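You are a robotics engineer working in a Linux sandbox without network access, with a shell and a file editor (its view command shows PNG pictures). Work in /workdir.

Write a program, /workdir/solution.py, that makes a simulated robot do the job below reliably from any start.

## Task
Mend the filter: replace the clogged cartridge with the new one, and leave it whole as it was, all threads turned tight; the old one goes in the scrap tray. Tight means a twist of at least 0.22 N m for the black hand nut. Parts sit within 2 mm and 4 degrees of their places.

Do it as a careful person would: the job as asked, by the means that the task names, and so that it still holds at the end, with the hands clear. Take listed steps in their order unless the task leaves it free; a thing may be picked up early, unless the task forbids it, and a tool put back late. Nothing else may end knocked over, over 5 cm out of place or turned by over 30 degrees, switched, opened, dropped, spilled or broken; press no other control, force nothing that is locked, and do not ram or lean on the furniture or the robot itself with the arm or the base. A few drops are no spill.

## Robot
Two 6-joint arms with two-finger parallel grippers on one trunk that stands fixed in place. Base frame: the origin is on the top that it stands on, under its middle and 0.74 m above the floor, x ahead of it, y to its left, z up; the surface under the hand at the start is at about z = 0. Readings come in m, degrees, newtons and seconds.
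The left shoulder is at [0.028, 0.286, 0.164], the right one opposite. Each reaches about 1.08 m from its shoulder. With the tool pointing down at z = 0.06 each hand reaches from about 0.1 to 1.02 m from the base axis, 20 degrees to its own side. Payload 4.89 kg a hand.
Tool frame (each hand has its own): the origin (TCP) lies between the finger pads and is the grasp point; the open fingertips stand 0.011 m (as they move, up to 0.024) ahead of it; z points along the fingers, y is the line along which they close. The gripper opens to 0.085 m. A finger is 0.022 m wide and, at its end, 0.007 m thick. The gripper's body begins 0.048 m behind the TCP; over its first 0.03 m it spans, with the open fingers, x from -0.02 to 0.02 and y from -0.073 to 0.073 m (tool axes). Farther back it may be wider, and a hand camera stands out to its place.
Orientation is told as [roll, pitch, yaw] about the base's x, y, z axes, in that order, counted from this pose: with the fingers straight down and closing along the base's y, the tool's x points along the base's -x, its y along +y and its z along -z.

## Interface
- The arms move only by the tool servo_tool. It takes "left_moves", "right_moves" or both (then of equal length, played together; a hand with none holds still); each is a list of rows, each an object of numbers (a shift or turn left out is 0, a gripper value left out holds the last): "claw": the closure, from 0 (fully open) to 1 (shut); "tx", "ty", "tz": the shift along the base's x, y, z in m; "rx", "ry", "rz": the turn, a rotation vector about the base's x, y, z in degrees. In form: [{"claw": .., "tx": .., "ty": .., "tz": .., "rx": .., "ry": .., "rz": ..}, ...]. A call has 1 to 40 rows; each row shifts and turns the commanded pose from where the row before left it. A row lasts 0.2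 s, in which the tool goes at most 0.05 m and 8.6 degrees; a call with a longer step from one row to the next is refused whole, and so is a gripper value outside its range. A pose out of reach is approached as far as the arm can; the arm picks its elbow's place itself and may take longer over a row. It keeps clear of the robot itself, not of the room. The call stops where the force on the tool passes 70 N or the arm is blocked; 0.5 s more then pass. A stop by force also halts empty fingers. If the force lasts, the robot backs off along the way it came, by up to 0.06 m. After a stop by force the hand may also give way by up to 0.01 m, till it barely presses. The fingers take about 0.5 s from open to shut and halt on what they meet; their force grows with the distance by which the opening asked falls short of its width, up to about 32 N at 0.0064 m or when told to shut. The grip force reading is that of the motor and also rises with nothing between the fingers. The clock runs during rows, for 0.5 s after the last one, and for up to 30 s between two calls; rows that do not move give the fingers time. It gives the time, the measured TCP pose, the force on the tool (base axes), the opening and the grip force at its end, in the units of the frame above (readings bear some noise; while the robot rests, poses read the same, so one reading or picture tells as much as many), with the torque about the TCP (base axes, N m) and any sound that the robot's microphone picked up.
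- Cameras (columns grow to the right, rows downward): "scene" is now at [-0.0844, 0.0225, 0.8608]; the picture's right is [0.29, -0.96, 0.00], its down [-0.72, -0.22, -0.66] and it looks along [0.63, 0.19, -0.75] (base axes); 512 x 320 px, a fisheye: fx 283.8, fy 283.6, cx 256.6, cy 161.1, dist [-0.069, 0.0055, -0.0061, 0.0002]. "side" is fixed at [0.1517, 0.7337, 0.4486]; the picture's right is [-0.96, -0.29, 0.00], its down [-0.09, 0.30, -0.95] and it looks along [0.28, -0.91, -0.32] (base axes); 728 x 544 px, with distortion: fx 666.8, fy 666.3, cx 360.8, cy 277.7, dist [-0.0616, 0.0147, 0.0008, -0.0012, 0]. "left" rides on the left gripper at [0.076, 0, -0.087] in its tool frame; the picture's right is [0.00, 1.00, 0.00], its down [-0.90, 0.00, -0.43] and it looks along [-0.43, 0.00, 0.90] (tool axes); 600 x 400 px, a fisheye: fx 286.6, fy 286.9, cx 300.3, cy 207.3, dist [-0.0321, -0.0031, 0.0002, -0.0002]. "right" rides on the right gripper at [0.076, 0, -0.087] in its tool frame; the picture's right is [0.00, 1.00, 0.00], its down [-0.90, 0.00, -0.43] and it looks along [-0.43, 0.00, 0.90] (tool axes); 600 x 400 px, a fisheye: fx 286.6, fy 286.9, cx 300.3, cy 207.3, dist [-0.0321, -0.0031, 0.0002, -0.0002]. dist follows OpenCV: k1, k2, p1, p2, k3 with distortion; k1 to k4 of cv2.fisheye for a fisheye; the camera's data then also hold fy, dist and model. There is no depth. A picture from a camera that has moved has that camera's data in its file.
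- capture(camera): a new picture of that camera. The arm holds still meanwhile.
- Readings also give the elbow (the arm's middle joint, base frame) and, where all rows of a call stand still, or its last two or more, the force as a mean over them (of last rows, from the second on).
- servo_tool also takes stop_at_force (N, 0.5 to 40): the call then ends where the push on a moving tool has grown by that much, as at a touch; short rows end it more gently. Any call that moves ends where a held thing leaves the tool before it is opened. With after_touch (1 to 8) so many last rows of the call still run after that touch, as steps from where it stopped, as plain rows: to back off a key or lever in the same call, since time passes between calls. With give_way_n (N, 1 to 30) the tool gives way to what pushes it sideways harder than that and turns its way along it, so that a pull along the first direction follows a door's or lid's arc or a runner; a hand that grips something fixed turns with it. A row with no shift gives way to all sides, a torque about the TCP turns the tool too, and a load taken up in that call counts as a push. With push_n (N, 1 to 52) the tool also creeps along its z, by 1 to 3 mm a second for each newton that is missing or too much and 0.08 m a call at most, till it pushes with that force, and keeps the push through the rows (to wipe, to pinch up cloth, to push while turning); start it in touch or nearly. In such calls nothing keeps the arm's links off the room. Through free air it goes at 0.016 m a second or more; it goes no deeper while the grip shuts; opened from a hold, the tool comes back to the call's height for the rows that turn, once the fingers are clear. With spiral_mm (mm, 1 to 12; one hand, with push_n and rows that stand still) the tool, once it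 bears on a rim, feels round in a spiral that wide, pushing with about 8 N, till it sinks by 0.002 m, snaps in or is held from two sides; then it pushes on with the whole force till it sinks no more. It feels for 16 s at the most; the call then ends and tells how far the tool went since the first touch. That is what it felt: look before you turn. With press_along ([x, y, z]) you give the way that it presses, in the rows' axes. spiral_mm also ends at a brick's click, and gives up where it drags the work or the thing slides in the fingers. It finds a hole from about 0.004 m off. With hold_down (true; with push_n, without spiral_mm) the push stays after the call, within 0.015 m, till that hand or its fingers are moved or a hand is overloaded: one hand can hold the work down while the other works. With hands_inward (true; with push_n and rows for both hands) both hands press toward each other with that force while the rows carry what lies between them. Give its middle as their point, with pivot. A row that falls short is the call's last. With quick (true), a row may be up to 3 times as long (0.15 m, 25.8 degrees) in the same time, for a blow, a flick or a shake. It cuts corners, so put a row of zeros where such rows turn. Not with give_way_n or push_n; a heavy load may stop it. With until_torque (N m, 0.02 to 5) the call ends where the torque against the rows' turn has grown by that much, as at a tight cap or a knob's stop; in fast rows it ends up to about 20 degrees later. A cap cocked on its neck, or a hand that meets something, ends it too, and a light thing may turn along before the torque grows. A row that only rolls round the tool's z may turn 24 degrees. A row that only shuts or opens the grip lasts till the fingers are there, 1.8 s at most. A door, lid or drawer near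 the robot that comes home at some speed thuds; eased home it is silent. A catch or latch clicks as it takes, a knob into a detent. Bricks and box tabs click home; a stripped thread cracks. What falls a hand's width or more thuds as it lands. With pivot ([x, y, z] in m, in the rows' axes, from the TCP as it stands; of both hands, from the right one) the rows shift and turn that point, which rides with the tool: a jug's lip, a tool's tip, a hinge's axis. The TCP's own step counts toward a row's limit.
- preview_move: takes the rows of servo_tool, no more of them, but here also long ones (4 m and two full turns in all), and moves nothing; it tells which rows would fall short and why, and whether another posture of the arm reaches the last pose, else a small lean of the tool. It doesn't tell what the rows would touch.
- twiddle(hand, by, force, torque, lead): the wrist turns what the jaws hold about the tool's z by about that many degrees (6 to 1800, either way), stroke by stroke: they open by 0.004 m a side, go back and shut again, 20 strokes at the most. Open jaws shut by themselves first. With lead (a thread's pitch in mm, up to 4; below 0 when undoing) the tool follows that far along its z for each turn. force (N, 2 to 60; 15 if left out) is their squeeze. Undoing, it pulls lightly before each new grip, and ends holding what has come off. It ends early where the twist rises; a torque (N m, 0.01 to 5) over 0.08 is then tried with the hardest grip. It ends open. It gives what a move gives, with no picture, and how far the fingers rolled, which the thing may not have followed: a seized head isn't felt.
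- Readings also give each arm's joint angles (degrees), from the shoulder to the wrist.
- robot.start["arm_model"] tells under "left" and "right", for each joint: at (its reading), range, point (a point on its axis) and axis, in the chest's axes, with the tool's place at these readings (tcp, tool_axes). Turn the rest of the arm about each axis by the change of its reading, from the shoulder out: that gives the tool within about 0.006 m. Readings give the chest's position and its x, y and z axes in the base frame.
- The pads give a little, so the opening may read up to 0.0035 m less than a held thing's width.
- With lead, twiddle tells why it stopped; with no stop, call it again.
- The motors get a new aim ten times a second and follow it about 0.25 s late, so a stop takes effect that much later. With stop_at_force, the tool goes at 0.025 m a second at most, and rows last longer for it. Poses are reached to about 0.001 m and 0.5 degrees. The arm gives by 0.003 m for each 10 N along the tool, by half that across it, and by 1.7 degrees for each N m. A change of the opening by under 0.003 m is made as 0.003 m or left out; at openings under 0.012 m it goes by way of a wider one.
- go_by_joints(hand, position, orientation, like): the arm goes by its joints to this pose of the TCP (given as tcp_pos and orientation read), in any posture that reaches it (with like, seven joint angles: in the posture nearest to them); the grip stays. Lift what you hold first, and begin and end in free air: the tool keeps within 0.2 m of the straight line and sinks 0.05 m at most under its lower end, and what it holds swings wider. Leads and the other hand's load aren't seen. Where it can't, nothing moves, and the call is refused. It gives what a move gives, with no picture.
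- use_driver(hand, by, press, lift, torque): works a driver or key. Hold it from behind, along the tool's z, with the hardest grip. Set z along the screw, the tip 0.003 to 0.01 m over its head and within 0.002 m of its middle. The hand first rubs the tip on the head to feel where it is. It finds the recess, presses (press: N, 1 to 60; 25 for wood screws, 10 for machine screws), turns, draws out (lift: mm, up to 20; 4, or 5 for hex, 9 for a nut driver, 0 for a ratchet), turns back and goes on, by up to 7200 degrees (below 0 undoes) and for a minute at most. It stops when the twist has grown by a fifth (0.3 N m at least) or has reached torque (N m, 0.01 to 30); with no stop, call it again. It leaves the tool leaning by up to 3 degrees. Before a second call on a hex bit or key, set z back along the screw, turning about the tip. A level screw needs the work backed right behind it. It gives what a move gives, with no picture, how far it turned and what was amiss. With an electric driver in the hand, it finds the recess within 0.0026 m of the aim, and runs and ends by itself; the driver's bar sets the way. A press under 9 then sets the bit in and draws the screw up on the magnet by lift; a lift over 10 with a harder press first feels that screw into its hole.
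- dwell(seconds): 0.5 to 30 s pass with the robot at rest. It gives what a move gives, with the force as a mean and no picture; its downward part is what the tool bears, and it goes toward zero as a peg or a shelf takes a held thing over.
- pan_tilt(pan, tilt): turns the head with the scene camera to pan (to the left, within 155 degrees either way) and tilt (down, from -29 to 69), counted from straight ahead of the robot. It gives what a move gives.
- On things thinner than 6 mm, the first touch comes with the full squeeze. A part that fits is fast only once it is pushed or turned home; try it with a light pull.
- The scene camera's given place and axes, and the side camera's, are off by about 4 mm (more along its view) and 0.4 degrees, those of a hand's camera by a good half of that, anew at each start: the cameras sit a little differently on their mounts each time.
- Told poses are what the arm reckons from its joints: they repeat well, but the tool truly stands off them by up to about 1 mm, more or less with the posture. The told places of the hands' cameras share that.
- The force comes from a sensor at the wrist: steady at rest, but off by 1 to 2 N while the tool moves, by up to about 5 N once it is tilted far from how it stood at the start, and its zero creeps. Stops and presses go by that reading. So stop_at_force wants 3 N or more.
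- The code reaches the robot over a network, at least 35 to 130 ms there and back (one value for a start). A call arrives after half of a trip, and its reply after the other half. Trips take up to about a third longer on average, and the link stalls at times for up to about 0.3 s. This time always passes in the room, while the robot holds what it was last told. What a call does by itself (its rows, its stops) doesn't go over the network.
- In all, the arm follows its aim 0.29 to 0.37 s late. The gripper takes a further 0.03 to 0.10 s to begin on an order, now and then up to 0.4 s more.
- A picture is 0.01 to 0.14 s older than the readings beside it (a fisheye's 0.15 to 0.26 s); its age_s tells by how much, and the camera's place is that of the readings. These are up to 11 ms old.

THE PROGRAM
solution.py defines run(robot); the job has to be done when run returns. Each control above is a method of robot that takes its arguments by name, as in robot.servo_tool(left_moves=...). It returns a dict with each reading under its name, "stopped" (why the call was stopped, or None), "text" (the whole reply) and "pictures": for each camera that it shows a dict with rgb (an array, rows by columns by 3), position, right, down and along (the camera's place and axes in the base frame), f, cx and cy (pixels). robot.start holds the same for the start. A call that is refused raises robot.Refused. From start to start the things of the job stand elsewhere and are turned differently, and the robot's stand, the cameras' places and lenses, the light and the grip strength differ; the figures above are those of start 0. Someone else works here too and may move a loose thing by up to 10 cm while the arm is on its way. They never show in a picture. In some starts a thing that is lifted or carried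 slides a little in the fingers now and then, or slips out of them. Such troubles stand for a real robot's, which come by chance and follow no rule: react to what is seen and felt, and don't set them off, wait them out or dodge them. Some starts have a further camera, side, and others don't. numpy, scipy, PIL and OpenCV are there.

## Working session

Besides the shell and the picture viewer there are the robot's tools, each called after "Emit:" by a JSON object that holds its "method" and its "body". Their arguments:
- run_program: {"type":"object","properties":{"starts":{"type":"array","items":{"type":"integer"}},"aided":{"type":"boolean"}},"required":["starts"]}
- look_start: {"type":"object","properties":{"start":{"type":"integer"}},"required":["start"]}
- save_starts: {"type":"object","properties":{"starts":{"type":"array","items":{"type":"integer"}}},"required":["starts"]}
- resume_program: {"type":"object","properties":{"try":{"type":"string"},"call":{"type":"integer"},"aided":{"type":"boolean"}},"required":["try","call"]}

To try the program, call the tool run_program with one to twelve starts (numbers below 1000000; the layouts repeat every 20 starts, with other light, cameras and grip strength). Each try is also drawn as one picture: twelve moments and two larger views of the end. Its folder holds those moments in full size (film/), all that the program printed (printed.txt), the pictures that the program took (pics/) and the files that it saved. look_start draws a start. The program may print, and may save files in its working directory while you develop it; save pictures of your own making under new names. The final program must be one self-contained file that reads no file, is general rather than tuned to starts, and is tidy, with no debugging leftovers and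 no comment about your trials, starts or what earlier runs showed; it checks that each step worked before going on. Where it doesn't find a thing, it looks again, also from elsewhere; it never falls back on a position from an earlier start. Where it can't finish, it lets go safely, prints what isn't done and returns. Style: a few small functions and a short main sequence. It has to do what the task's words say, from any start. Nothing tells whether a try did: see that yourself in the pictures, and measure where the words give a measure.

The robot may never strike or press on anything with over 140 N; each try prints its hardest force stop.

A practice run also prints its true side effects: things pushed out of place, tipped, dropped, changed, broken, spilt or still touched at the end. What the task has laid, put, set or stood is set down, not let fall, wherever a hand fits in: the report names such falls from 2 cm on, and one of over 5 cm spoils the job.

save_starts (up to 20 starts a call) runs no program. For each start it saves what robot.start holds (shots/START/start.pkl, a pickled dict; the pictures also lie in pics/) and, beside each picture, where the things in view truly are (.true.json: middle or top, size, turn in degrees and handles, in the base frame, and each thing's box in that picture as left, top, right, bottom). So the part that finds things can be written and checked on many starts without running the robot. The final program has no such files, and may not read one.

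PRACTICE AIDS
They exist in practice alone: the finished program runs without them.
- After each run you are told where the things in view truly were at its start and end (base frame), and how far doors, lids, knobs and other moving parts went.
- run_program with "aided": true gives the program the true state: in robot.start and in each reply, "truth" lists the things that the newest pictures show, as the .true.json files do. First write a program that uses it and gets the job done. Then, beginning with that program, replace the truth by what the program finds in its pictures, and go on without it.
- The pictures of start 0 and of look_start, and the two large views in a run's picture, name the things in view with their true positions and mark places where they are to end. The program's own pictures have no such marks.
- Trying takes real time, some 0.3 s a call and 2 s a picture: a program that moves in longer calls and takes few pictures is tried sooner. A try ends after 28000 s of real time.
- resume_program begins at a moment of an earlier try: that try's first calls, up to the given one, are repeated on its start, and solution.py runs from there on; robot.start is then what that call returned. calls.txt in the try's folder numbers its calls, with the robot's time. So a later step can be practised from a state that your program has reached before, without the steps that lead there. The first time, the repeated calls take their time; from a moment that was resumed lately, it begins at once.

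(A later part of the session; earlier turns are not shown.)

```bash
cd /workdir && ls . dev runs && cat mk.sh && cat dev/vis.py
```

```text
.:
dev
mk.sh
pics
runs
shots
solution.py
start0
tr.py

dev:
base.py
ctl.py
e1.py
e2.py
e3.py
e4.py
e5.py
e6.py
ed.py
hooks.py
lg.sh
m1.py
m2.py
m3.py
m4.py
m5.py
m6.py
m7.py
mont.py
off.py
t1.py
t2.py
vis.py

runs:
002_start0
003_start0
004_start18
005_start1
005_start2
005_start7
006_start25
006_start28
006_start30
006_start33
006_start36
006_start44
006_start58
006_start70
007_start25
008_start1
008_start18
008_start25
009_start21
009_start22
009_start24
009_start25
009_start27
009_start28
009_start30
009_start31
009_start33
009_start36
009_start39
009_start52
cd /workdir; cat dev/vis.py dev/ctl.py "$@" > solution.py; python3 -c "import solution"
"""Mend the water filter: nut and bell off, clogged cartridge to the scrap tray, new one in, bell on, nut tight."""
from contextlib import suppress
from dataclasses import dataclass
from functools import cache

import cv2
import numpy as np
from scipy.ndimage import map_coordinates
from scipy.optimize import least_squares
from scipy.spatial.transform import Rotation

UP = np.array([0.0, 0.0, 1.0])
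TABLE = ((-0.05, -0.62), (0.62, 0.58))


@dataclass(frozen=True)
class Part:
    """A round part. Its pose is a pair: its middle, and its axis (up when it is fitted)."""
    name: str
    height: float
    radius: float
    grip: float   # the TCP's place above the middle when the part is held from the top
    seat: float   # the middle's height on the filter
    edges: tuple  # (colour, shape, place along the axis, radius, end), see outline()
    sure: float = 0.5  # the share of its outline that has to show


CAPS = tuple(("blue", shape, end * z, r, end) for end in (1, -1)
             for shape, z, r in (("rim", 0.0468, 0.0208), ("seam", 0.041, 0.0206), ("bore", 0.047, 0.0075)))
NEW = Part("new cartridge", 0.094, 0.021, 0.043, 0.079, CAPS)
OLD = Part("clogged cartridge", 0.094, 0.021, 0.043, 0.079, CAPS)
BELL = Part("bell", 0.102, 0.029, 0.043, 0.083,
            (("blue", "band", -0.040, 0.0292, 1), ("faint", "rim", 0.046, 0.029, 1), ("faint", "side", -0.035, 0.029, 0.045)), 0.35)
NUT = Part("nut", 0.021, 0.019, 0.0155, 0.1445, (("dark", "rim", 0.010, 0.0188, 1), ("dark", "rim", -0.0025, 0.0188, -1)))
# The head is told by its foot plate and label; its axis lies in the plate and points to the label.
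LABEL = Part("label", 0.110, 0.060, 0.0, 0.010, (("blue", "oblong", 0.0484, 0.035, 0.0047),))
HEAD = Part("filter head", 0.110, 0.060, 0.0, 0.010, LABEL.edges + (("faint", "oblong", 0, 0.060, 0.055),))
CLEAR_EDGE = {"blue": 0.12, "dark": 0.12, "faint": 0.06}


def unit(v):
    return v / (np.linalg.norm(v, axis=-1, keepdims=True) + 1e-12)


def grid(low, high, step):
    return np.mgrid[low[0]:high[0]:step, low[1]:high[1]:step].reshape(2, -1).T


def lifted(points, z):
    return np.c_[points[:, :2], np.full(len(points), z)]


class View:
    """A fisheye picture with its camera; mount corrects the camera's told place (m) and turn (rad)."""

    def __init__(self, picture, mount=np.zeros(6), rows=None):
        self.picture = picture
        self.remount(mount)
        rgb = cv2.GaussianBlur(picture["rgb"].astype(np.float32), (0, 0), 0.7) + 10
        grey = rgb[(rgb.max(axis=2) < 1.3 * rgb.min(axis=2)) & (rgb.min(axis=2) > 50)]
        rgb /= np.median(grey / grey.mean(axis=1, keepdims=True), axis=0) * np.percentile(rgb, 70)
        r, g, b = np.moveaxis(rgb[:rows], 2, 0)
        self.tint = {"red": r / g * np.minimum(b / g, 1), "green": g / np.maximum(r, b), "blue": b / np.maximum(r, g),
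                     "brown": r / g, "white": rgb.min(axis=2)}
        self.blue, self.dark = b - (r + g) / 2, -(r + g + b) / 3
        self.edge_map = cache(self.edge_map)

    def remount(self, mount):
        axes = np.array([self.picture[k] for k in ("right", "down", "along")])
        self.eye = self.picture["position"] + mount[:3] @ axes
        self.axes = Rotation.from_rotvec(mount[3:]).as_matrix() @ axes

    def project(self, points):
        """The rows and columns at which the points show."""
        x, y, z = np.moveaxis((points - self.eye) @ self.axes.T, -1, 0)
        off = np.hypot(x, y) + 1e-9
        angle = np.arctan2(off, z)
        lens = self.picture
        scale = np.where(angle < 1.05, angle * np.polyval([*lens["dist"][::-1], 1], angle ** 2), 100) / off
        return np.array([lens["fy"] * scale * y + lens["cy"], lens["f"] * scale * x + lens["cx"]])

    def sample(self, image, points):
        return map_coordinates(image, self.project(points), order=1, cval=np.nan)

    def contrast(self, colour, shape, points, step):
        """How clearly an edge runs through the points, with its colour on the side of the step; 1 is clear."""
        image = self.blue if colour == "blue" else self.dark
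        if shape == "band":
            beside = np.maximum(self.sample(image, points + 3 * step), self.sample(image, points - 3 * step))
            change = 2 * (self.sample(image, points) - beside)
        else:
            change = self.sample(image, points + step) - self.sample(image, points - step)
        return np.nan_to_num(change if colour in ("blue", "dark") else np.abs(change)) / CLEAR_EDGE[colour]

    def edge_map(self, colour, slack):
        """For each of 16 directions, how clear an edge facing that way lies within slack pixels."""
        image = self.blue if colour == "blue" else self.dark
        down, right = (cv2.Sobel(image, cv2.CV_32F, *order, scale=0.25) for order in ((0, 1), (1, 0)))
        clear = np.minimum(np.hypot(down, right) / CLEAR_EDGE[colour], 1)
        if colour == "blue":
            clear *= cv2.dilate(self.tint["blue"], np.ones((5, 5))) > 1.08
        disc = cv2.getStructuringElement(cv2.MORPH_ELLIPSE, (2 * slack + 1,) * 2)
        facing = np.cos(np.arctan2(down, right) - np.arange(16)[:, None, None] * np.pi / 8)
        facing = facing if colour in ("blue", "dark") else np.abs(facing)
        return np.array([cv2.blur(cv2.dilate(clear * (f > 0.93), disc), (3, 3)) for f in facing])


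def outline(part, centre, axis, view, count):
    """Points on a part's edges, for one pose or many. Yields for each edge: its colour and shape, the points,
    a step of one pixel across the edge into the colour, and which points are in sight.
    A rim bounds an end face, a bore pierces it, a seam is a cap's inner edge, a band is a stripe on clear plastic,
    a ring shows all round, and a side is the wall's silhouette from z to end."""
    centre, axis = centre[..., None, :], axis[..., None, :]
    height = np.sum((view.eye - centre) * axis, -1, keepdims=True)
    out = view.eye - centre - height * axis
    front, flank = unit(out), np.cross(axis, unit(out))
    turn = (np.arange(count)[:, None] + 0.5) * 2 * np.pi / count
    for colour, shape, z, r, end in part.edges:
        graze = np.minimum(r / np.linalg.norm(out, axis=-1, keepdims=True), 1)
        if shape == "side":
            radial = graze * front + np.sign(np.sin(turn)) * np.sqrt(1 - graze ** 2) * flank
            z, along, inward, seen = z + (end - z) * np.abs(turn / np.pi - 1), axis, -radial, graze < 0.8
        elif shape == "oblong":
            cos, sin, beside = np.cos(turn), np.sin(turn), np.cross(UP, axis)
            size, long = np.maximum(np.abs(cos), np.abs(sin)), np.abs(cos) > np.abs(sin)
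            z, radial = z + end * cos / size, beside * sin / size
            along, inward, seen = np.where(long, beside, axis), np.where(long, -cos * axis, -radial), True
        else:
            radial = np.cos(turn) * front + np.sin(turn) * flank
            along, wall, face = np.cross(axis, radial), np.cos(turn) > graze, end * (height - z) > 0
            inward, seen = {"rim": (-radial - end * axis, wall ^ face), "seam": (end * axis, wall),
                            "bore": (radial, end * (height - z) * graze > 0.4 * r)}.get(shape, (radial, True))
        points = centre + z * axis + r * radial
        ray = points - view.eye
        step = unit(np.cross(ray, along)) * np.linalg.norm(ray, axis=-1, keepdims=True) / view.picture["f"]
        step *= np.sign(np.sum(step * inward, -1, keepdims=True))
        yield colour, shape, points, step, np.broadcast_to(seen, points.shape)[..., 0]


def trace(view, part, centre, axis, span):
    """Find a part's edges up to span pixels from where its pose puts them. Gives a row for each point:
    its place along the axis, its offset from it, the plane through the eye that holds the edge, and its weight."""
    rows = []
    shifts = np.arange(-span, span + 0.01, 0.25)
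    for colour, shape, points, step, seen in outline(part, centre, axis, view, 48):
        points, step = points[seen], step[seen]
        clear = view.contrast(colour, shape, points[:, None] + shifts[:, None] * step[:, None], step[:, None])
        best = np.argmax(clear * np.exp(-0.5 * (shifts / span) ** 2), axis=1)
        weight = np.clip(clear[np.arange(len(best)), best], 0, 1) * (np.abs(shifts[best]) < span)
        ray = points - view.eye
        plane = unit(np.cross(np.cross(step, ray), ray + shifts[best, None] * step))
        z = (points - centre) @ axis
        inside = np.isfinite(view.sample(view.dark, points))
        rows.append(np.c_[z, points - centre - np.outer(z, axis), plane @ view.axes.T, weight][inside])
    return np.vstack(rows)


def misfit(view, traced, centre, axis):
    """By how many pixels a part in this pose misses the traced edges."""
    radial = traced[:, 1:4] - np.outer(traced[:, 1:4] @ axis, axis)
    rays = unit((centre + np.outer(traced[:, 0], axis) + radial - view.eye) @ view.axes.T)
    return np.sum(rays * traced[:, 4:7], axis=1) * view.picture["f"]


def fit(views, part, pose_of, spread, spans):
    """Adjust the numbers that pose_of() turns into a pose, each within about its spread, till the part's
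    edges match the views. Gives these numbers and the share of the outline that was found."""
    x = np.zeros(len(spread))
    for span in spans:
        pose = pose_of(x * spread)
        traces = [trace(view, part, *pose, span) for view in views]
        weights = np.vstack(traces)[:, 7]

        def misses(x):
            pose = pose_of(x * spread)
            return np.concatenate([misfit(view, traced, *pose) for view, traced in zip(views, traces)])

        def cost(x):
            miss = misses(x) * 4 / span
            return np.r_[weights * np.sign(miss) * np.sqrt(np.log1p(miss ** 2)), x]
        x = least_squares(cost, x, method="lm", ftol=1e-4).x
    return x * spread, np.sum(weights * (np.abs(misses(x)) < 1)) / max(len(weights), 40)


def refine(views, part, pose, shift, lean, frame=np.eye(3)):
    """The part's pose near the given one, and the share of its outline that was found.
    It may shift and lean by about so much along the frame's axes."""
    def pose_of(x):
        return pose[0] + frame @ x[:3], unit(pose[1] + frame @ x[3:])
    x, share = fit(views, part, pose_of, np.r_[np.ones(3) * shift, np.ones(3) * lean], (6, 3, 2))
    return pose_of(x), share


def likeness(views, part, centres, axes, step):
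    """For many poses about step apart, how much of the part's outline the views show."""
    score, total = 0, 0
    for view in views:
        slack = int(0.7 * step * view.picture["f"] / np.linalg.norm(centres - view.eye, axis=1).min() + 1)
        for colour, _, points, across, seen in outline(part, centres, axes, view, 16):
            at = view.project(points)
            way = np.round(np.arctan2(*(view.project(points + across) - at)) * 8 / np.pi) % 16
            clear = map_coordinates(view.edge_map(colour, slack), [way, *at], order=0, cval=0.4)
            weight = seen * (0.3 if colour == "faint" else 1)
            score, total = score + np.sum(clear * weight, axis=1), total + np.sum(weight, axis=1)
    return score / total


def candidates(views, part, centres, axes, step, count=4):
    """The likeliest few of all pairs of these middles and axes."""
    centres = centres[np.any([np.isfinite(view.sample(view.dark, centres)) for view in views], axis=0)]
    if part.edges[0][0] == "blue":
        for view in views:
            gap = cv2.distanceTransform(np.uint8(view.tint["blue"] < 1.12), cv2.DIST_L2, 3)
            reach = (0.6 * part.height) * view.picture["f"] / np.linalg.norm(centres - view.eye, axis=1)
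            centres = centres[~(view.sample(gap, centres) > reach)]
    if not len(centres):
        return
    scores = np.array([likeness(views, part, centres, axis, step) for axis in axes])
    for _ in range(count):
        a, c = np.unravel_index(np.argmax(scores), scores.shape)
        yield centres[c], axes[a]
        scores[np.ix_(axes @ axes[a] > 0.8, np.linalg.norm(centres - centres[c], axis=1) < 0.02)] = 0


def best_match(views, part, poses, **freedom):
    """Of these poses, refined, the one whose outline shows best, and that share."""
    return max((refine(views, part, pose, **freedom) for pose in poses), key=lambda match: match[1], default=(None, 0))


def resting_match(views, part, poses):
    """The best match among poses in which the part stands upright or lies level."""
    poses = list(poses)
    turn = 0.1 if poses and is_lying(poses[0]) else 0
    return best_match(views, part, poses, shift=(0.01, 0.01, 0.002 if part.grip else 0), lean=(turn, turn, 0))


def is_lying(pose):
    return abs(pose[1][2]) < 0.7


def sight(views, part, pose):
    """The pose of a resting part close to the given pose, or None where it isn't there."""
    centres = pose[0] + lifted(grid((-0.012, -0.012), (0.013, 0.013), 0.003), 0)
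    pose, share = resting_match(views, part, [pose, *candidates(views, part, centres, pose[1][None], 0.003, 2)])
    return pose if share > part.sure else None


def search(views, part):
    """Poses anywhere on the table in which the part seems to rest, the likeliest first."""
    postures = [(part.seat, level_axes(360))] if part is HEAD else [
        (part.height / 2 + 0.004, UP[None]), (part.radius + 0.003, level_axes(180 if part.edges is CAPS else 360))]
    matches = [resting_match(views, part, [pose]) for z, axes in postures
               for pose in candidates(views, part, lifted(grid(*TABLE, 0.006), z), axes, 0.006)]
    return [pose for pose, share in sorted(matches, key=lambda match: -match[1])
            if share > 0.6 * part.sure and (part.edges is not CAPS or is_brown(views, pose) == (part is OLD))]


def level_axes(span, step=10):
    angles = np.radians(np.arange(0, span, step))
    return np.c_[np.cos(angles), np.sin(angles), 0 * angles]


def is_brown(views, pose):
    """Whether the pleats of the cartridge in this pose are soiled."""
    centre, axis = pose
    tints = []
    for view in views:
        front = unit(np.cross(axis, np.cross(view.eye - centre, axis)))
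        tints.append(view.sample(view.tint["brown"], centre + 0.02 * front + np.outer(np.linspace(-0.03, 0.03, 20), axis)))
    return np.mean(np.array(tints) > 1.2) > np.mean(np.array(tints) <= 1.2)


def patch(views, colour, least, z, area):
    """The points, at height z, of the coloured patch that all views agree on and that is nearest to this area."""
    points = lifted(grid(*TABLE, 0.004), z)
    tints = np.array([view.sample(view.tint[colour], points) for view in views])
    mask = np.any(tints > least, axis=0) & ~np.any(tints <= least, axis=0)
    mask = cv2.morphologyEx(np.uint8(mask).reshape(len(set(points[:, 0])), -1), cv2.MORPH_CLOSE, np.ones((3, 3)))
    hulls = [cv2.convexHull(c) for c in cv2.findContours(mask, cv2.RETR_EXTERNAL, cv2.CHAIN_APPROX_SIMPLE)[0]]
    errors = [abs(cv2.contourArea(hull) * 0.004 ** 2 / area - 1) for hull in hulls]
    if min(errors, default=1) > 0.9:
        return points[:0]
    return points[cv2.fillConvexPoly(0 * mask, hulls[np.argmin(errors)], 1).ravel() > 0]
```

```bash
cd /workdir && cat dev/ctl.py
```

```text
PITCH = 0.00125   # the thread's advance in one turn
THREAD = 0.0075   # how far above its seat the nut comes free
CLEAR = 0.168     # what passes at this height clears the filter's rod
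TWIST = 0.33      # the torque to tighten to, with a margin over the 0.22 N m asked
WRIST = 156       # how far the wrist rolls either way
ROW = ("tx", "ty", "tz", "rx", "ry", "rz")
# The open hand as balls (x, y, z, radius) about the TCP: fingers, knuckles, camera, body and wrist.
HAND = np.array([[0, 0.048, 0, 0.014], [0, -0.048, 0, 0.014], [0, 0.058, 0.045, 0.02], [0, -0.058, 0.045, 0.02],
                 [-0.08, 0, 0.105, 0.035], [0, 0, 0.1, 0.045], [0, 0, 0.17, 0.045], [0, 0, 0.26, 0.07]])
# Things to keep clear of are posts (x, y, top, radius); these are the robot's own mast and shoulders.
ROBOT = np.array([[0.03, 0, 0.8, 0.06], [0.06, 0.42, 0.2, 0.2], [0.06, -0.42, 0.2, 0.2]])
# The filter as posts (to the side of its rod, top, radius): plate, collar, ports and bell.
HEAD_POSTS = ((0, 0.012, 0.08), (0, 0.04, 0.04), (0.055, 0.035, 0.02), (-0.055, 0.035, 0.02), (0, 0.155, 0.03))
# Name, colour, least tint, height and area of the flat things.
SURROUNDINGS = (("tray", "red", 1.2, 0.025, 0.0215), ("board", "green", 1.12, 0.01, 0.029), ("leaflet", "white", 1.12, 0, 0.05))
LOOKOUTS = (((0.26, 0.14), (0.26, -0.14)), ((0.42, 0.1), (0.42, -0.1)),
            ((0.36, 0.36), (0.3, 0.16)), ((0.36, -0.36), (0.3, -0.16)))


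class Trouble(Exception):
    """A step did not work out."""


def wrap(angle):
    return (angle + 180) % 360 - 180


def bearing(direction):
    return np.degrees(np.arctan2(direction[1], direction[0]))


def attitude(stance):
    """The turn of a stance, which is a tool pose as x, y, z, roll, pitch and yaw."""
    return Rotation.from_euler("xyz", stance[..., 3:], degrees=True)


def raised(stance, by):
    return stance + [0, 0, by, 0, 0, 0]


def backed(stance, by):
    return stance + np.r_[attitude(stance).apply(by * UP), 0, 0, 0]


def hand_balls(stance):
    return np.c_[stance[:3] + attitude(stance).apply(HAND[:, :3]), HAND[:, 3]]


def rows_through(stances, step, turn):
    """Rows that lead from stance to stance, no longer than step and turn, with a halt at each corner."""
    rows = []
    for start, end in zip(stances, stances[1:]):
        shift, angles = np.split(end - start, 2)
        way = np.linspace(start, end, int(max(np.linalg.norm(shift) / step, np.abs(angles).sum() / turn)) + 2)
        turns = (attitude(way[1:]) * attitude(way[:-1]).inv()).as_rotvec(degrees=True)
        rows += [dict(zip(ROW, row)) for row in np.c_[np.diff(way[:, :3], axis=0), turns].tolist()] + [{}]
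    return rows[:-1]


def wobble(lean):
    """Rows that rock the tool once round a cone of so many degrees and set it upright again."""
    leans = np.r_[0, lean * np.exp(1j * np.linspace(0, 2 * np.pi, 20)), 0]
    return [{"rx": step.real, "ry": step.imag} for step in np.diff(leans).tolist()]


class Bench:
    """What is known of the things on the table."""

    def __init__(self):
        self.mounted = {NUT, BELL, OLD}  # the parts that are on the rod
        self.poses = {}                  # where the head and the loose parts were last seen
        self.posts = {"robot": ROBOT}    # what else stands about

    def note_surroundings(self, views):
        for name, colour, least, z, area in SURROUNDINGS:
            points = patch(views, colour, least, z, area)[::5]
            if len(points) and name not in self.posts:
                if name == "leaflet":  # it leans back from its front edge
                    points[:, 2] = np.minimum(1.4 * (points[:, 0] - points[:, 0].min()), 0.27)
                self.posts[name] = np.c_[points, np.full(len(points), 0.005)]

    def room(self, balls, but=None):
        """How far each of these balls stays from everything on the table but one part."""
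        posts = list(self.posts.values())
        for part, (centre, axis) in self.poses.items():
            if part is HEAD:
                posts += [[*(centre + out * np.cross(UP, axis))[:2], top, radius] for out, top, radius in HEAD_POSTS]
            elif part is not but:
                posts += [[*(centre + end * part.height * axis)[:2], 2 * centre[2], part.radius] for end in (-0.4, 0, 0.4)]
        posts = np.vstack(posts)
        beside = np.linalg.norm(balls[:, None, :2] - posts[:, :2], axis=2) - posts[:, 3]
        return np.maximum(beside, balls[:, 2:3] - posts[:, 2]).min(axis=1) - balls[:, 3]

    def free_spots(self):
        """Bare places before the robot, the roomiest first."""
        spots = grid((0.12, -0.24), (0.41, 0.25), 0.02)
        merit = np.minimum(self.room(np.c_[spots, 0 * spots]), 0.08) - 0.03 * np.linalg.norm(spots - (0.3, 0), axis=1)
        return spots[np.argsort(-merit)[:12]]


class Arm:
    def __init__(self, robot, readings, bench, name, side):
        self.robot, self.readings, self.bench, self.name, self.side = robot, readings, bench, name, side
        self.mount = np.zeros(6)  # the correction of its camera
        self.bias = np.zeros(2)   # from where this camera puts the head by its label to the rod
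        self.load = None          # the part in the fingers
        self.hold = None          # that part's pose relative to the tool

    def __getitem__(self, reading):
        return np.array(self.readings[f"{self.name}_{reading}"])

    @property
    def stance(self):
        joints, (roll, pitch, yaw) = self["joint angles"], self["orientation"]
        wound = self.side * (joints[-1] - joints[0])
        return np.r_[self["tcp_pos"], roll, pitch, wound + wrap(yaw - wound)]

    def aim(self, place, yaw=None, pitch=0, roll=0):
        """The stance at this place, with the yaw counted the way the wrist gets there; by default it rolls to its middle."""
        out = np.array(place[:2]) - (0.06, 0.42 * self.side)
        middle = bearing(out) + self.side * np.degrees(np.arcsin(min(1, 0.134 / np.linalg.norm(out))))
        return np.r_[place, roll, pitch, middle + (0 if yaw is None else wrap(yaw - middle))]

    def holding(self, centre, yaw, tipped=0):
        """The stance that holds the load with its middle at this place, upright or tipped forward by so many degrees."""
        offset, (x, y, z) = self.hold
        roll, pitch = np.degrees(y * z), tipped - np.degrees(np.arctan2(x, z))
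        return self.aim(centre - attitude(np.r_[centre, roll, pitch, yaw]).apply(offset), yaw, pitch, roll)

    def holds(self, part):
        return abs(self["width"] - 2 * part.radius) < 0.003

    def send(self, rows, **options):
        """Play the rows, and tell whether something stopped them."""
        for first in range(0, len(rows), 40):
            self.readings.update(self.robot.servo_tool(**{f"{self.name}_moves": rows[first:first + 40]}, **options))
            if self.load and (not self.holds(self.load) or "left the tool" in str(self.readings["stopped"])):
                raise Trouble(f"the {self.load.name} slipped out of the fingers")
            if self.readings["stopped"]:
                return True
        return False

    def move(self, *stances, step=0.03, **options):
        self.send(rows_through([self.stance, *stances], step, 8), **options)
        miss = np.abs(self.stance - stances[-1])
        if miss[:3].max() > 0.003 or miss[3:].max() > 3:
            raise Trouble(f"the {self.name} hand fell short of its aim")

    def feel(self, stance):
        """Go gently toward the stance, as far as the first touch."""
        return self.send(rows_through([self.stance, stance], 0.0025, 8), stop_at_force=4)

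    def route(self, goal):
        """The corners of a way to the goal: up, across and down. A load goes no higher than it has to."""
        start = self.stance
        if np.linalg.norm((goal - start)[:2]) < 0.015 and np.abs(goal - start)[3:].max() < 10:
            z = max(start[2], goal[2])
        elif not self.load:
            z = max(start[2], goal[2], CLEAR + 0.03)
        else:
            hang, way = self.load.height / 2 + self.load.grip, np.linspace(start, goal, 15)
            low = max(start[2], goal[2], hang + 0.04)
            balls = [[*hand_balls(raised(stance, low - stance[2])), [*stance[:2], low - hang + 0.03, 0.03]] for stance in way]
            z = low if self.bench.room(np.vstack(balls)).min() > 0.02 else max(low, hang + CLEAR)
        return [raised(start, z - start[2]), raised(goal, z - goal[2]), goal]

    def travel(self, goal):
        """Go to the goal; down among the things on the table the hand stops at a touch."""
        corners = self.route(goal)
        if goal[2] < min(CLEAR + 0.02, corners[1][2] - 0.005):
            self.move(*corners[:2], raised(goal, min(corners[1][2], CLEAR + 0.03) - goal[2]))
            self.move(goal, step=0.005, stop_at_force=6)
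        else:
            self.move(*corners)

    def reaches(self, goal):
        rows = rows_through([self.stance, *self.route(backed(goal, 0.05)), goal], 0.1, 20)
        return "fall short" not in self.robot.preview_move(**{f"{self.name}_moves": rows[:40]})["text"]

    def park(self):
        self.travel(self.aim([0.55, 0.36 * self.side, 0.42]))

    def look(self, rows=None):
        self.send([{}])
        return View(self.robot.capture(camera=self.name)["pictures"][self.name], self.mount, rows)

    def grip(self, part):
        self.send([{"claw": 1}])
        if not self.holds(part):
            raise Trouble(f"the fingers missed the {part.name}")

    def take(self, part, pose):
        """Grip the part in this pose; the fingers centre it between them."""
        inverse = attitude(self.stance).inv()
        self.hold = inverse.apply(pose[0] - self["tcp_pos"]) * [1, 0, 1], unit(inverse.apply(pose[1]) * [1, 0, 1])
        self.grip(part)
        self.load = part

    def check_hold(self):
        """See whether the load has slid or tilted in the fingers."""
        views, frame, tcp = [self.look()], attitude(self.stance).as_matrix(), self["tcp_pos"]
        pose = tcp + frame @ self.hold[0], frame @ self.hold[1]
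        centres = pose[0] + grid((-0.018, -0.024), (0.019, 0.025), 0.003) @ frame.T[::2]
        axes = Rotation.from_rotvec(np.outer(range(-24, 25, 4), frame[:, 1]), degrees=True).apply(pose[1])
        seen, share = refine(views, self.load, pose, (0.003, 0.001, 0.003), 0.001, frame)
        slid, slid_share = best_match(views, self.load, [pose, *candidates(views, self.load, centres, axes, 0.003)],
                                      shift=(0.003, 0.001, 0.003), lean=(0.05, 0.01, 0.05), frame=frame)
        if slid_share > share + 0.07:
            seen, share = slid, slid_share
        if share > 0.7 * self.load.sure:
            self.hold = (seen[0] - tcp) @ frame, seen[1] @ frame

    def release(self):
        """Let go and draw back."""
        self.load = None
        self.send([{"claw": 0}])
        self.move(backed(self.stance, 0.04))


class Mender:
    def __init__(self, robot):
        readings, self.robot, self.bench = dict(robot.start), robot, Bench()
        self.arm, self.idle = (Arm(robot, readings, self.bench, *which) for which in (("left", 1), ("right", -1)))
        self.poses, self.mounted, self.rod = self.bench.poses, self.bench.mounted, None

    # Looking

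    def survey(self, lookouts):
        views = []
        for place in sorted(lookouts, key=lambda place: np.linalg.norm(place - self.arm.stance[:2])):
            with suppress(Trouble):
                self.arm.travel(self.arm.aim([*place, 0.38], 0))
            views.append(self.arm.look(rows=245))
        self.bench.note_surroundings(views)
        return views

    def guesses(self, part):
        """Where the part was last seen, then where it seems to be from one pair of lookouts after another."""
        if part in self.poses:
            yield self.poses.pop(part)
        for lookouts in LOOKOUTS:
            poses = search(self.survey(lookouts), part)
            yield from [pose for pose in poses if self.bench.room(np.array([[*pose[0][:2], 0.032, 0]])) > 0][:3]

    def home_in(self, part, approach):
        """Approach the part and look, till it shows where it was expected. Gives its pose."""
        for pose in self.guesses(part):
            for _ in range(4):
                seen = sight([self.arm.look()], LABEL if part is HEAD else part, pose) if approach(pose) else None
                if seen is None:
                    break
                if np.linalg.norm(seen[0] - pose[0]) < 0.002:
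                    self.poses[part] = seen
                    return seen
                pose = seen
        raise Trouble(f"the {part.name} is nowhere to be seen within reach")

    def over_filter(self, z):
        """Bring the tool over the rod, with its camera on the label's side."""
        def approach(pose):
            stance = self.arm.aim([*pose[0][:2], z], bearing(-pose[1]))
            self.arm.travel(stance)
            return True
        self.rod = self.home_in(HEAD, approach)[0][:2] + self.arm.bias

    def over_part(self, part):
        """Bring an open hand over a loose part, ready to take it. Gives the part's pose."""
        def approach(pose):
            for _ in range(2):
                stance = self.roomiest(part, grasps(self.arm, part, pose))
                if stance is not None:
                    self.arm.travel(backed(stance, 0.04))
                    return True
                self.change_arms()
            return False
        return self.home_in(part, approach)

    def calibrate(self):
        """Learn how the working arm's camera sits, by looking at the nut from three sides."""
        arm, views = self.arm, []
        self.over_filter(0.26)
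        front, middle = arm.stance[5], arm.aim([*self.rod, 0])[5]
        for yaw, z in ((front, 0.26), (middle + 120, 0.26), (middle + 120, 0.2), (middle - 120, 0.26),
                       (middle - 120, 0.2), (front, 0.2)):
            arm.move(arm.aim([*self.rod, z], yaw))
            views.append(arm.look())

        def pose_of(x):
            for view in views:
                view.remount(x[2:])
            return np.r_[self.rod + x[:2], NUT.seat], UP
        x, share = fit(views, NUT, pose_of, np.repeat([0.01, 0.002, 0.004], [2, 3, 3]), (12, 6, 3, 2, 2))
        rod, head = pose_of(x)[0][:2], sight(views[::5], LABEL, self.poses.pop(HEAD))
        if share < 0.6 or head is None or np.linalg.norm(rod - head[0][:2]) > 0.002:
            raise Trouble("the views of the nut do not agree")
        arm.mount, arm.bias, self.poses[HEAD] = x[2:], rod - head[0][:2], head

    def find_tray(self):
        """The outline of the scrap tray."""
        posts = self.bench.posts
        places = [posts["tray"][:, :2].mean(axis=0) + (0.04, 0)] if "tray" in posts else []
        for place in places + [place for pair in LOOKOUTS for place in pair]:
            stance = self.arm.aim([*place, 0.3], 0)
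            if self.arm.reaches(stance):
                self.arm.travel(stance)
                points = patch([self.arm.look()], *SURROUNDINGS[0][1:])
                if abs(len(points) * 0.004 ** 2 / 0.0215 - 1) < 0.25:
                    posts["tray"] = np.c_[points, np.zeros(len(points))][::5]
                    return cv2.convexHull(np.float32(points[:, :2]))
        raise Trouble("the scrap tray is nowhere to be seen")

    def roomiest(self, part, stances):
        """Of these stances, one in reach that leaves the hand room and takes little turning; else None."""
        def room(stance):
            return np.minimum(self.bench.room(hand_balls(stance), part), 0.025)

        def merit(stance):
            strain = abs(stance[5] - self.arm.aim(stance[:3])[5]) + 2 * abs(stance[5] - self.arm.stance[5])
            return room(stance).sum() - 1e-5 * strain
        stances = sorted((stance for stance in stances if room(stance).min() > 0), key=merit, reverse=True)
        return next(filter(self.arm.reaches, stances[:8]), None)

    def change_arms(self):
        self.arm.park()
        self.arm, self.idle = self.idle, self.arm

    # Handling

    def take_up(self, part, pose):
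        """Take the loose part over which the hand waits."""
        arm = self.arm
        stance = min(grasps(arm, part, pose), key=lambda stance: np.abs(stance - arm.stance).sum())
        arm.move(backed(stance, 0.035), stance, step=0.005, stop_at_force=6)
        seen = sight([arm.look()], part, pose)
        if seen is None or np.linalg.norm(seen[0] - pose[0]) > 0.005:
            raise Trouble(f"the {part.name} is not between the fingers")
        arm.take(part, (seen[0], seen[1] * np.sign(seen[1] @ attitude(stance).apply([1, 0, 1]))))
        del self.poses[part]

    def stand_up(self, part):
        """See to it that the loose part stands upright. Gives its pose, with the hand waiting over it."""
        for _ in range(4):
            pose = self.over_part(part)
            if not is_lying(pose):
                return pose
            self.take_up(part, pose)
            self.set_down(part, self.bench.free_spots())
        raise Trouble(f"the {part.name} does not stand")

    def pick(self, part):
        if part in self.mounted:
            self.take_off(part)
        else:
            self.take_up(part, self.stand_up(part))

    def take_off(self, part):
        arm, z = self.arm, part.seat
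        self.over_filter(0.2)
        self.mounted.remove(part)
        if part is NUT:
            z = self.unscrew()
        else:
            arm.travel(arm.aim([*self.rod, z + part.grip], arm.stance[5]))
        arm.take(part, (np.r_[self.rod, z], UP))
        arm.move(raised(arm.stance, 0.025), step=0.005)

    def set_down(self, part, places, floor=0):
        """Stand the held part at the first of these places that the hand gets to; lay it if the grip is wrong for that."""
        arm = self.arm
        tipped = 90 * (arm.hold[1][2] < 0.4)
        for place in places:
            centre = np.r_[place, floor + (part.radius if tipped else part.height / 2)]
            stance = self.roomiest(part, [arm.holding(centre, arm.stance[5] + turn, tipped) for turn in range(0, 360, 30)])
            if stance is not None:
                arm.travel(raised(stance, 0.03))
                arm.check_hold()
                stance = arm.holding(centre, stance[5], tipped)
                arm.move(raised(stance, 0.025), step=0.005)
                arm.feel(raised(stance, -0.01))
                if arm.stance[2] - stance[2] < 0.008:
                    self.poses[part] = centre, attitude(np.r_[centre, 0, tipped, stance[5]]).apply(UP)
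                    return arm.release()
        raise Trouble(f"there is no place for the {part.name}")

    def put_on(self, part):
        """Thread the held part onto the rod, down to where it rests, and let go."""
        arm, rest = self.arm, part.seat + (THREAD if part is NUT else 0)
        self.over_filter(CLEAR + part.height / 2 + part.grip + 0.005)
        arm.check_hold()
        home = arm.holding(np.r_[self.rod, rest], arm.stance[5])
        for _ in range(2):
            arm.move(raised(home, CLEAR - rest + part.height / 2))
        for lean in (0.8, 1.6, 2.4, 0):
            arm.feel(raised(arm.stance, home[2] - arm.stance[2] - 0.006))
            gap = arm.stance[2] - home[2]
            on_rod_end = gap > min(0.014, part.height / 4)
            if gap < 0.003 or not lean:
                break
            if on_rod_end:
                arm.send([{}] * 3, push_n=8, spiral_mm=4)
            else:
                arm.send(wobble(lean), push_n=5)
        if on_rod_end:
            raise Trouble(f"the {part.name} does not go onto the rod")
        self.mounted.add(part)
        arm.release()

    def check_seated(self, part):
        """Feel with the fingertips, either side of the rod, that the part is right down."""
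        arm = self.arm
        home = arm.aim([*self.rod, part.seat + part.height / 2 + 0.0235], arm.stance[5])
        arm.move(raised(home, 0.025))
        arm.send([{"claw": 0.7}])
        arm.feel(raised(home, -0.004))
        gap = arm.stance[2] - home[2]
        arm.move(raised(home, 0.025))
        arm.send([{"claw": 0}])
        if abs(gap) > 0.0025:
            raise Trouble(f"the {part.name} is not on its seat")

    # The nut

    def stroke(self, z, way, press, pace, **options):
        """Take the nut, its middle at z, with the wrist wound back, and turn it through the wrist's range: way 1 undoes.
        Pressing down keeps the filter from turning along. Tells whether the turn was stopped."""
        arm = self.arm
        start = arm.aim([*self.rod, z + NUT.grip]) - [0, 0, 0, 0, 0, way * WRIST]
        arm.send([{"claw": 0.3}] + [{"rz": (start[5] - arm.stance[5]) / 14}] * 14)
        arm.move(start, step=0.005, stop_at_force=6)
        arm.grip(NUT)
        arm.send([{"tz": -press}])
        return arm.send([{"rz": way * pace, "tz": way * pace * PITCH / 360}] * (2 * WRIST // pace), **options)

    def unscrew(self):
        """Undo the nut till a light pull lifts it. Gives the height at which it is held then."""
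        arm, z = self.arm, NUT.seat
        for count in range(12):
            self.stroke(min(z, NUT.seat + THREAD), 1, *((0, 24) if count else (0.004, 12)))
            z += PITCH * WRIST / 180
            if not count:
                arm.send([{"tz": 0.004}])
            if z > NUT.seat + THREAD + 0.0005:
                arm.send([{"tz": 0.003}, {}, {}])
                if arm["contact_force"][2] > -2.5:
                    return arm.stance[2] - NUT.grip
                arm.send([{"tz": -0.003}])
        raise Trouble("the nut does not come off")

    def screw_on(self):
        self.over_filter(0.2)
        for count in range(12):
            z = NUT.seat + max(THREAD - count * PITCH * WRIST / 180, 0)
            if self.stroke(z, -1, 0.0015, 8, until_torque=0.12) and self.tighten():
                return
        raise Trouble("the nut does not draw tight")

    def tighten(self):
        """With a fresh grip, turn the nut in small steps till the twist is reached."""
        arm = self.arm
        arm.send([{"tz": 0.0015}, {"claw": 0.3}])
        arm.move(arm.aim([*self.rod, arm.stance[2]]))
        slack, twist = arm["ft_torque"][2], 0
        arm.grip(NUT)
        arm.send([{"tz": -0.004}])
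        for _ in range(25):
            arm.send([{"rz": -2}, {}, {}])
            twist = arm["ft_torque"][2] - slack
            if twist >= TWIST:
                break
        arm.send([{"tz": 0.004}])
        return twist > 0.85 * TWIST

    # The steps

    def prepare(self):
        for arm in sorted((self.arm, self.idle), key=lambda arm: -arm.side * arm.stance[1]):
            arm.park()
        for _ in range(2):
            self.change_arms()
            if not self.arm.mount.any():
                self.calibrate()
        self.over_part(NEW)

    def remove(self, part):
        if part in self.mounted:
            self.take_off(part)
            self.set_down(part, self.bench.free_spots())
        self.stand_up(part)

    def scrap(self, part):
        if not self.is_scrapped(part):
            self.pick(part)
            middle = cv2.minAreaRect(self.find_tray() * 1000)[0]
            self.set_down(part, [np.array(middle) / 1000], 0.003)
            if not self.is_scrapped(part):
                raise Trouble(f"the {part.name} is not in the tray")

    def is_scrapped(self, part):
        if part in self.mounted:
            return False
        centre = self.over_part(part)[0]
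        return cv2.pointPolygonTest(self.find_tray(), centre[:2].tolist(), True) > 0.02

    def refit(self, part):
        self.pick(part)
        self.put_on(part)
        self.check_seated(part)

    def fasten(self, part):
        self.pick(part)
        self.put_on(part)
        self.screw_on()
        self.arm.release()
        self.over_filter(0.2)
        pose, share = refine([self.arm.look()], part, (np.r_[self.rod, part.seat], UP), shift=(0.0003, 0.0003, 0.003), lean=0)
        if share < part.sure or abs(pose[0][2] - part.seat) > 0.002:
            raise Trouble("the nut is tight, but not down on the bell")

    def recover(self):
        """After a mishap, free the hand and note where its load is likely to be."""
        arm, part = self.arm, self.arm.load
        if part:
            arm.load = None
            arm.send([{}] * 5)
            if arm.holds(part):
                arm.load = part
                return self.set_down(part, self.bench.free_spots())
            if np.linalg.norm(arm.stance[:2] - self.rod) < 0.02:
                self.mounted.add(part)
        arm.release()

    def persist(self, step, *part):
        """Try a step till it has worked, and tell whether it did."""
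        for _ in range(6):
            try:
                step(*part)
                return True
            except (Trouble, self.robot.Refused) as trouble:
                print(f"Setback: {trouble}.")
                for _ in range(2):
                    with suppress(Trouble, self.robot.Refused):
                        self.recover()
                        break
        return False


def grasps(arm, part, pose):
    """The stances in which a loose part can be taken: from the top, or aslant where it lies, to be stood up."""
    centre, axis = pose
    if not is_lying(pose):
        return [arm.aim(centre + part.grip * UP, arm.stance[5] + turn) for turn in range(0, 360, 30)]
    tops = (axis, -axis) if part.edges is CAPS else (axis,)
    return [arm.aim(centre + 0.2 * part.height * top + (0.029 - part.radius) * UP, bearing(top), 45) for top in tops]


def run(robot):
    mender = Mender(robot)
    steps = [("find the filter", mender.prepare),
             ("take the nut off", mender.remove, NUT),
             ("take the bell off", mender.remove, BELL),
             ("put the clogged cartridge in the scrap tray", mender.scrap, OLD),
             ("fit the new cartridge", mender.refit, NEW),
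             ("put the bell back", mender.refit, BELL),
             ("screw the nut tight", mender.fasten, NUT),
             ("make sure that the clogged cartridge is still in the tray", mender.scrap, OLD)]
    while steps and mender.persist(*steps[0][1:]):
        steps.pop(0)
    with suppress(Trouble, robot.Refused):
        mender.arm.release()
        mender.arm.park()
    print(f"Not done: {'; '.join(step[0] for step in steps)}." if steps else "The filter is mended.")
```

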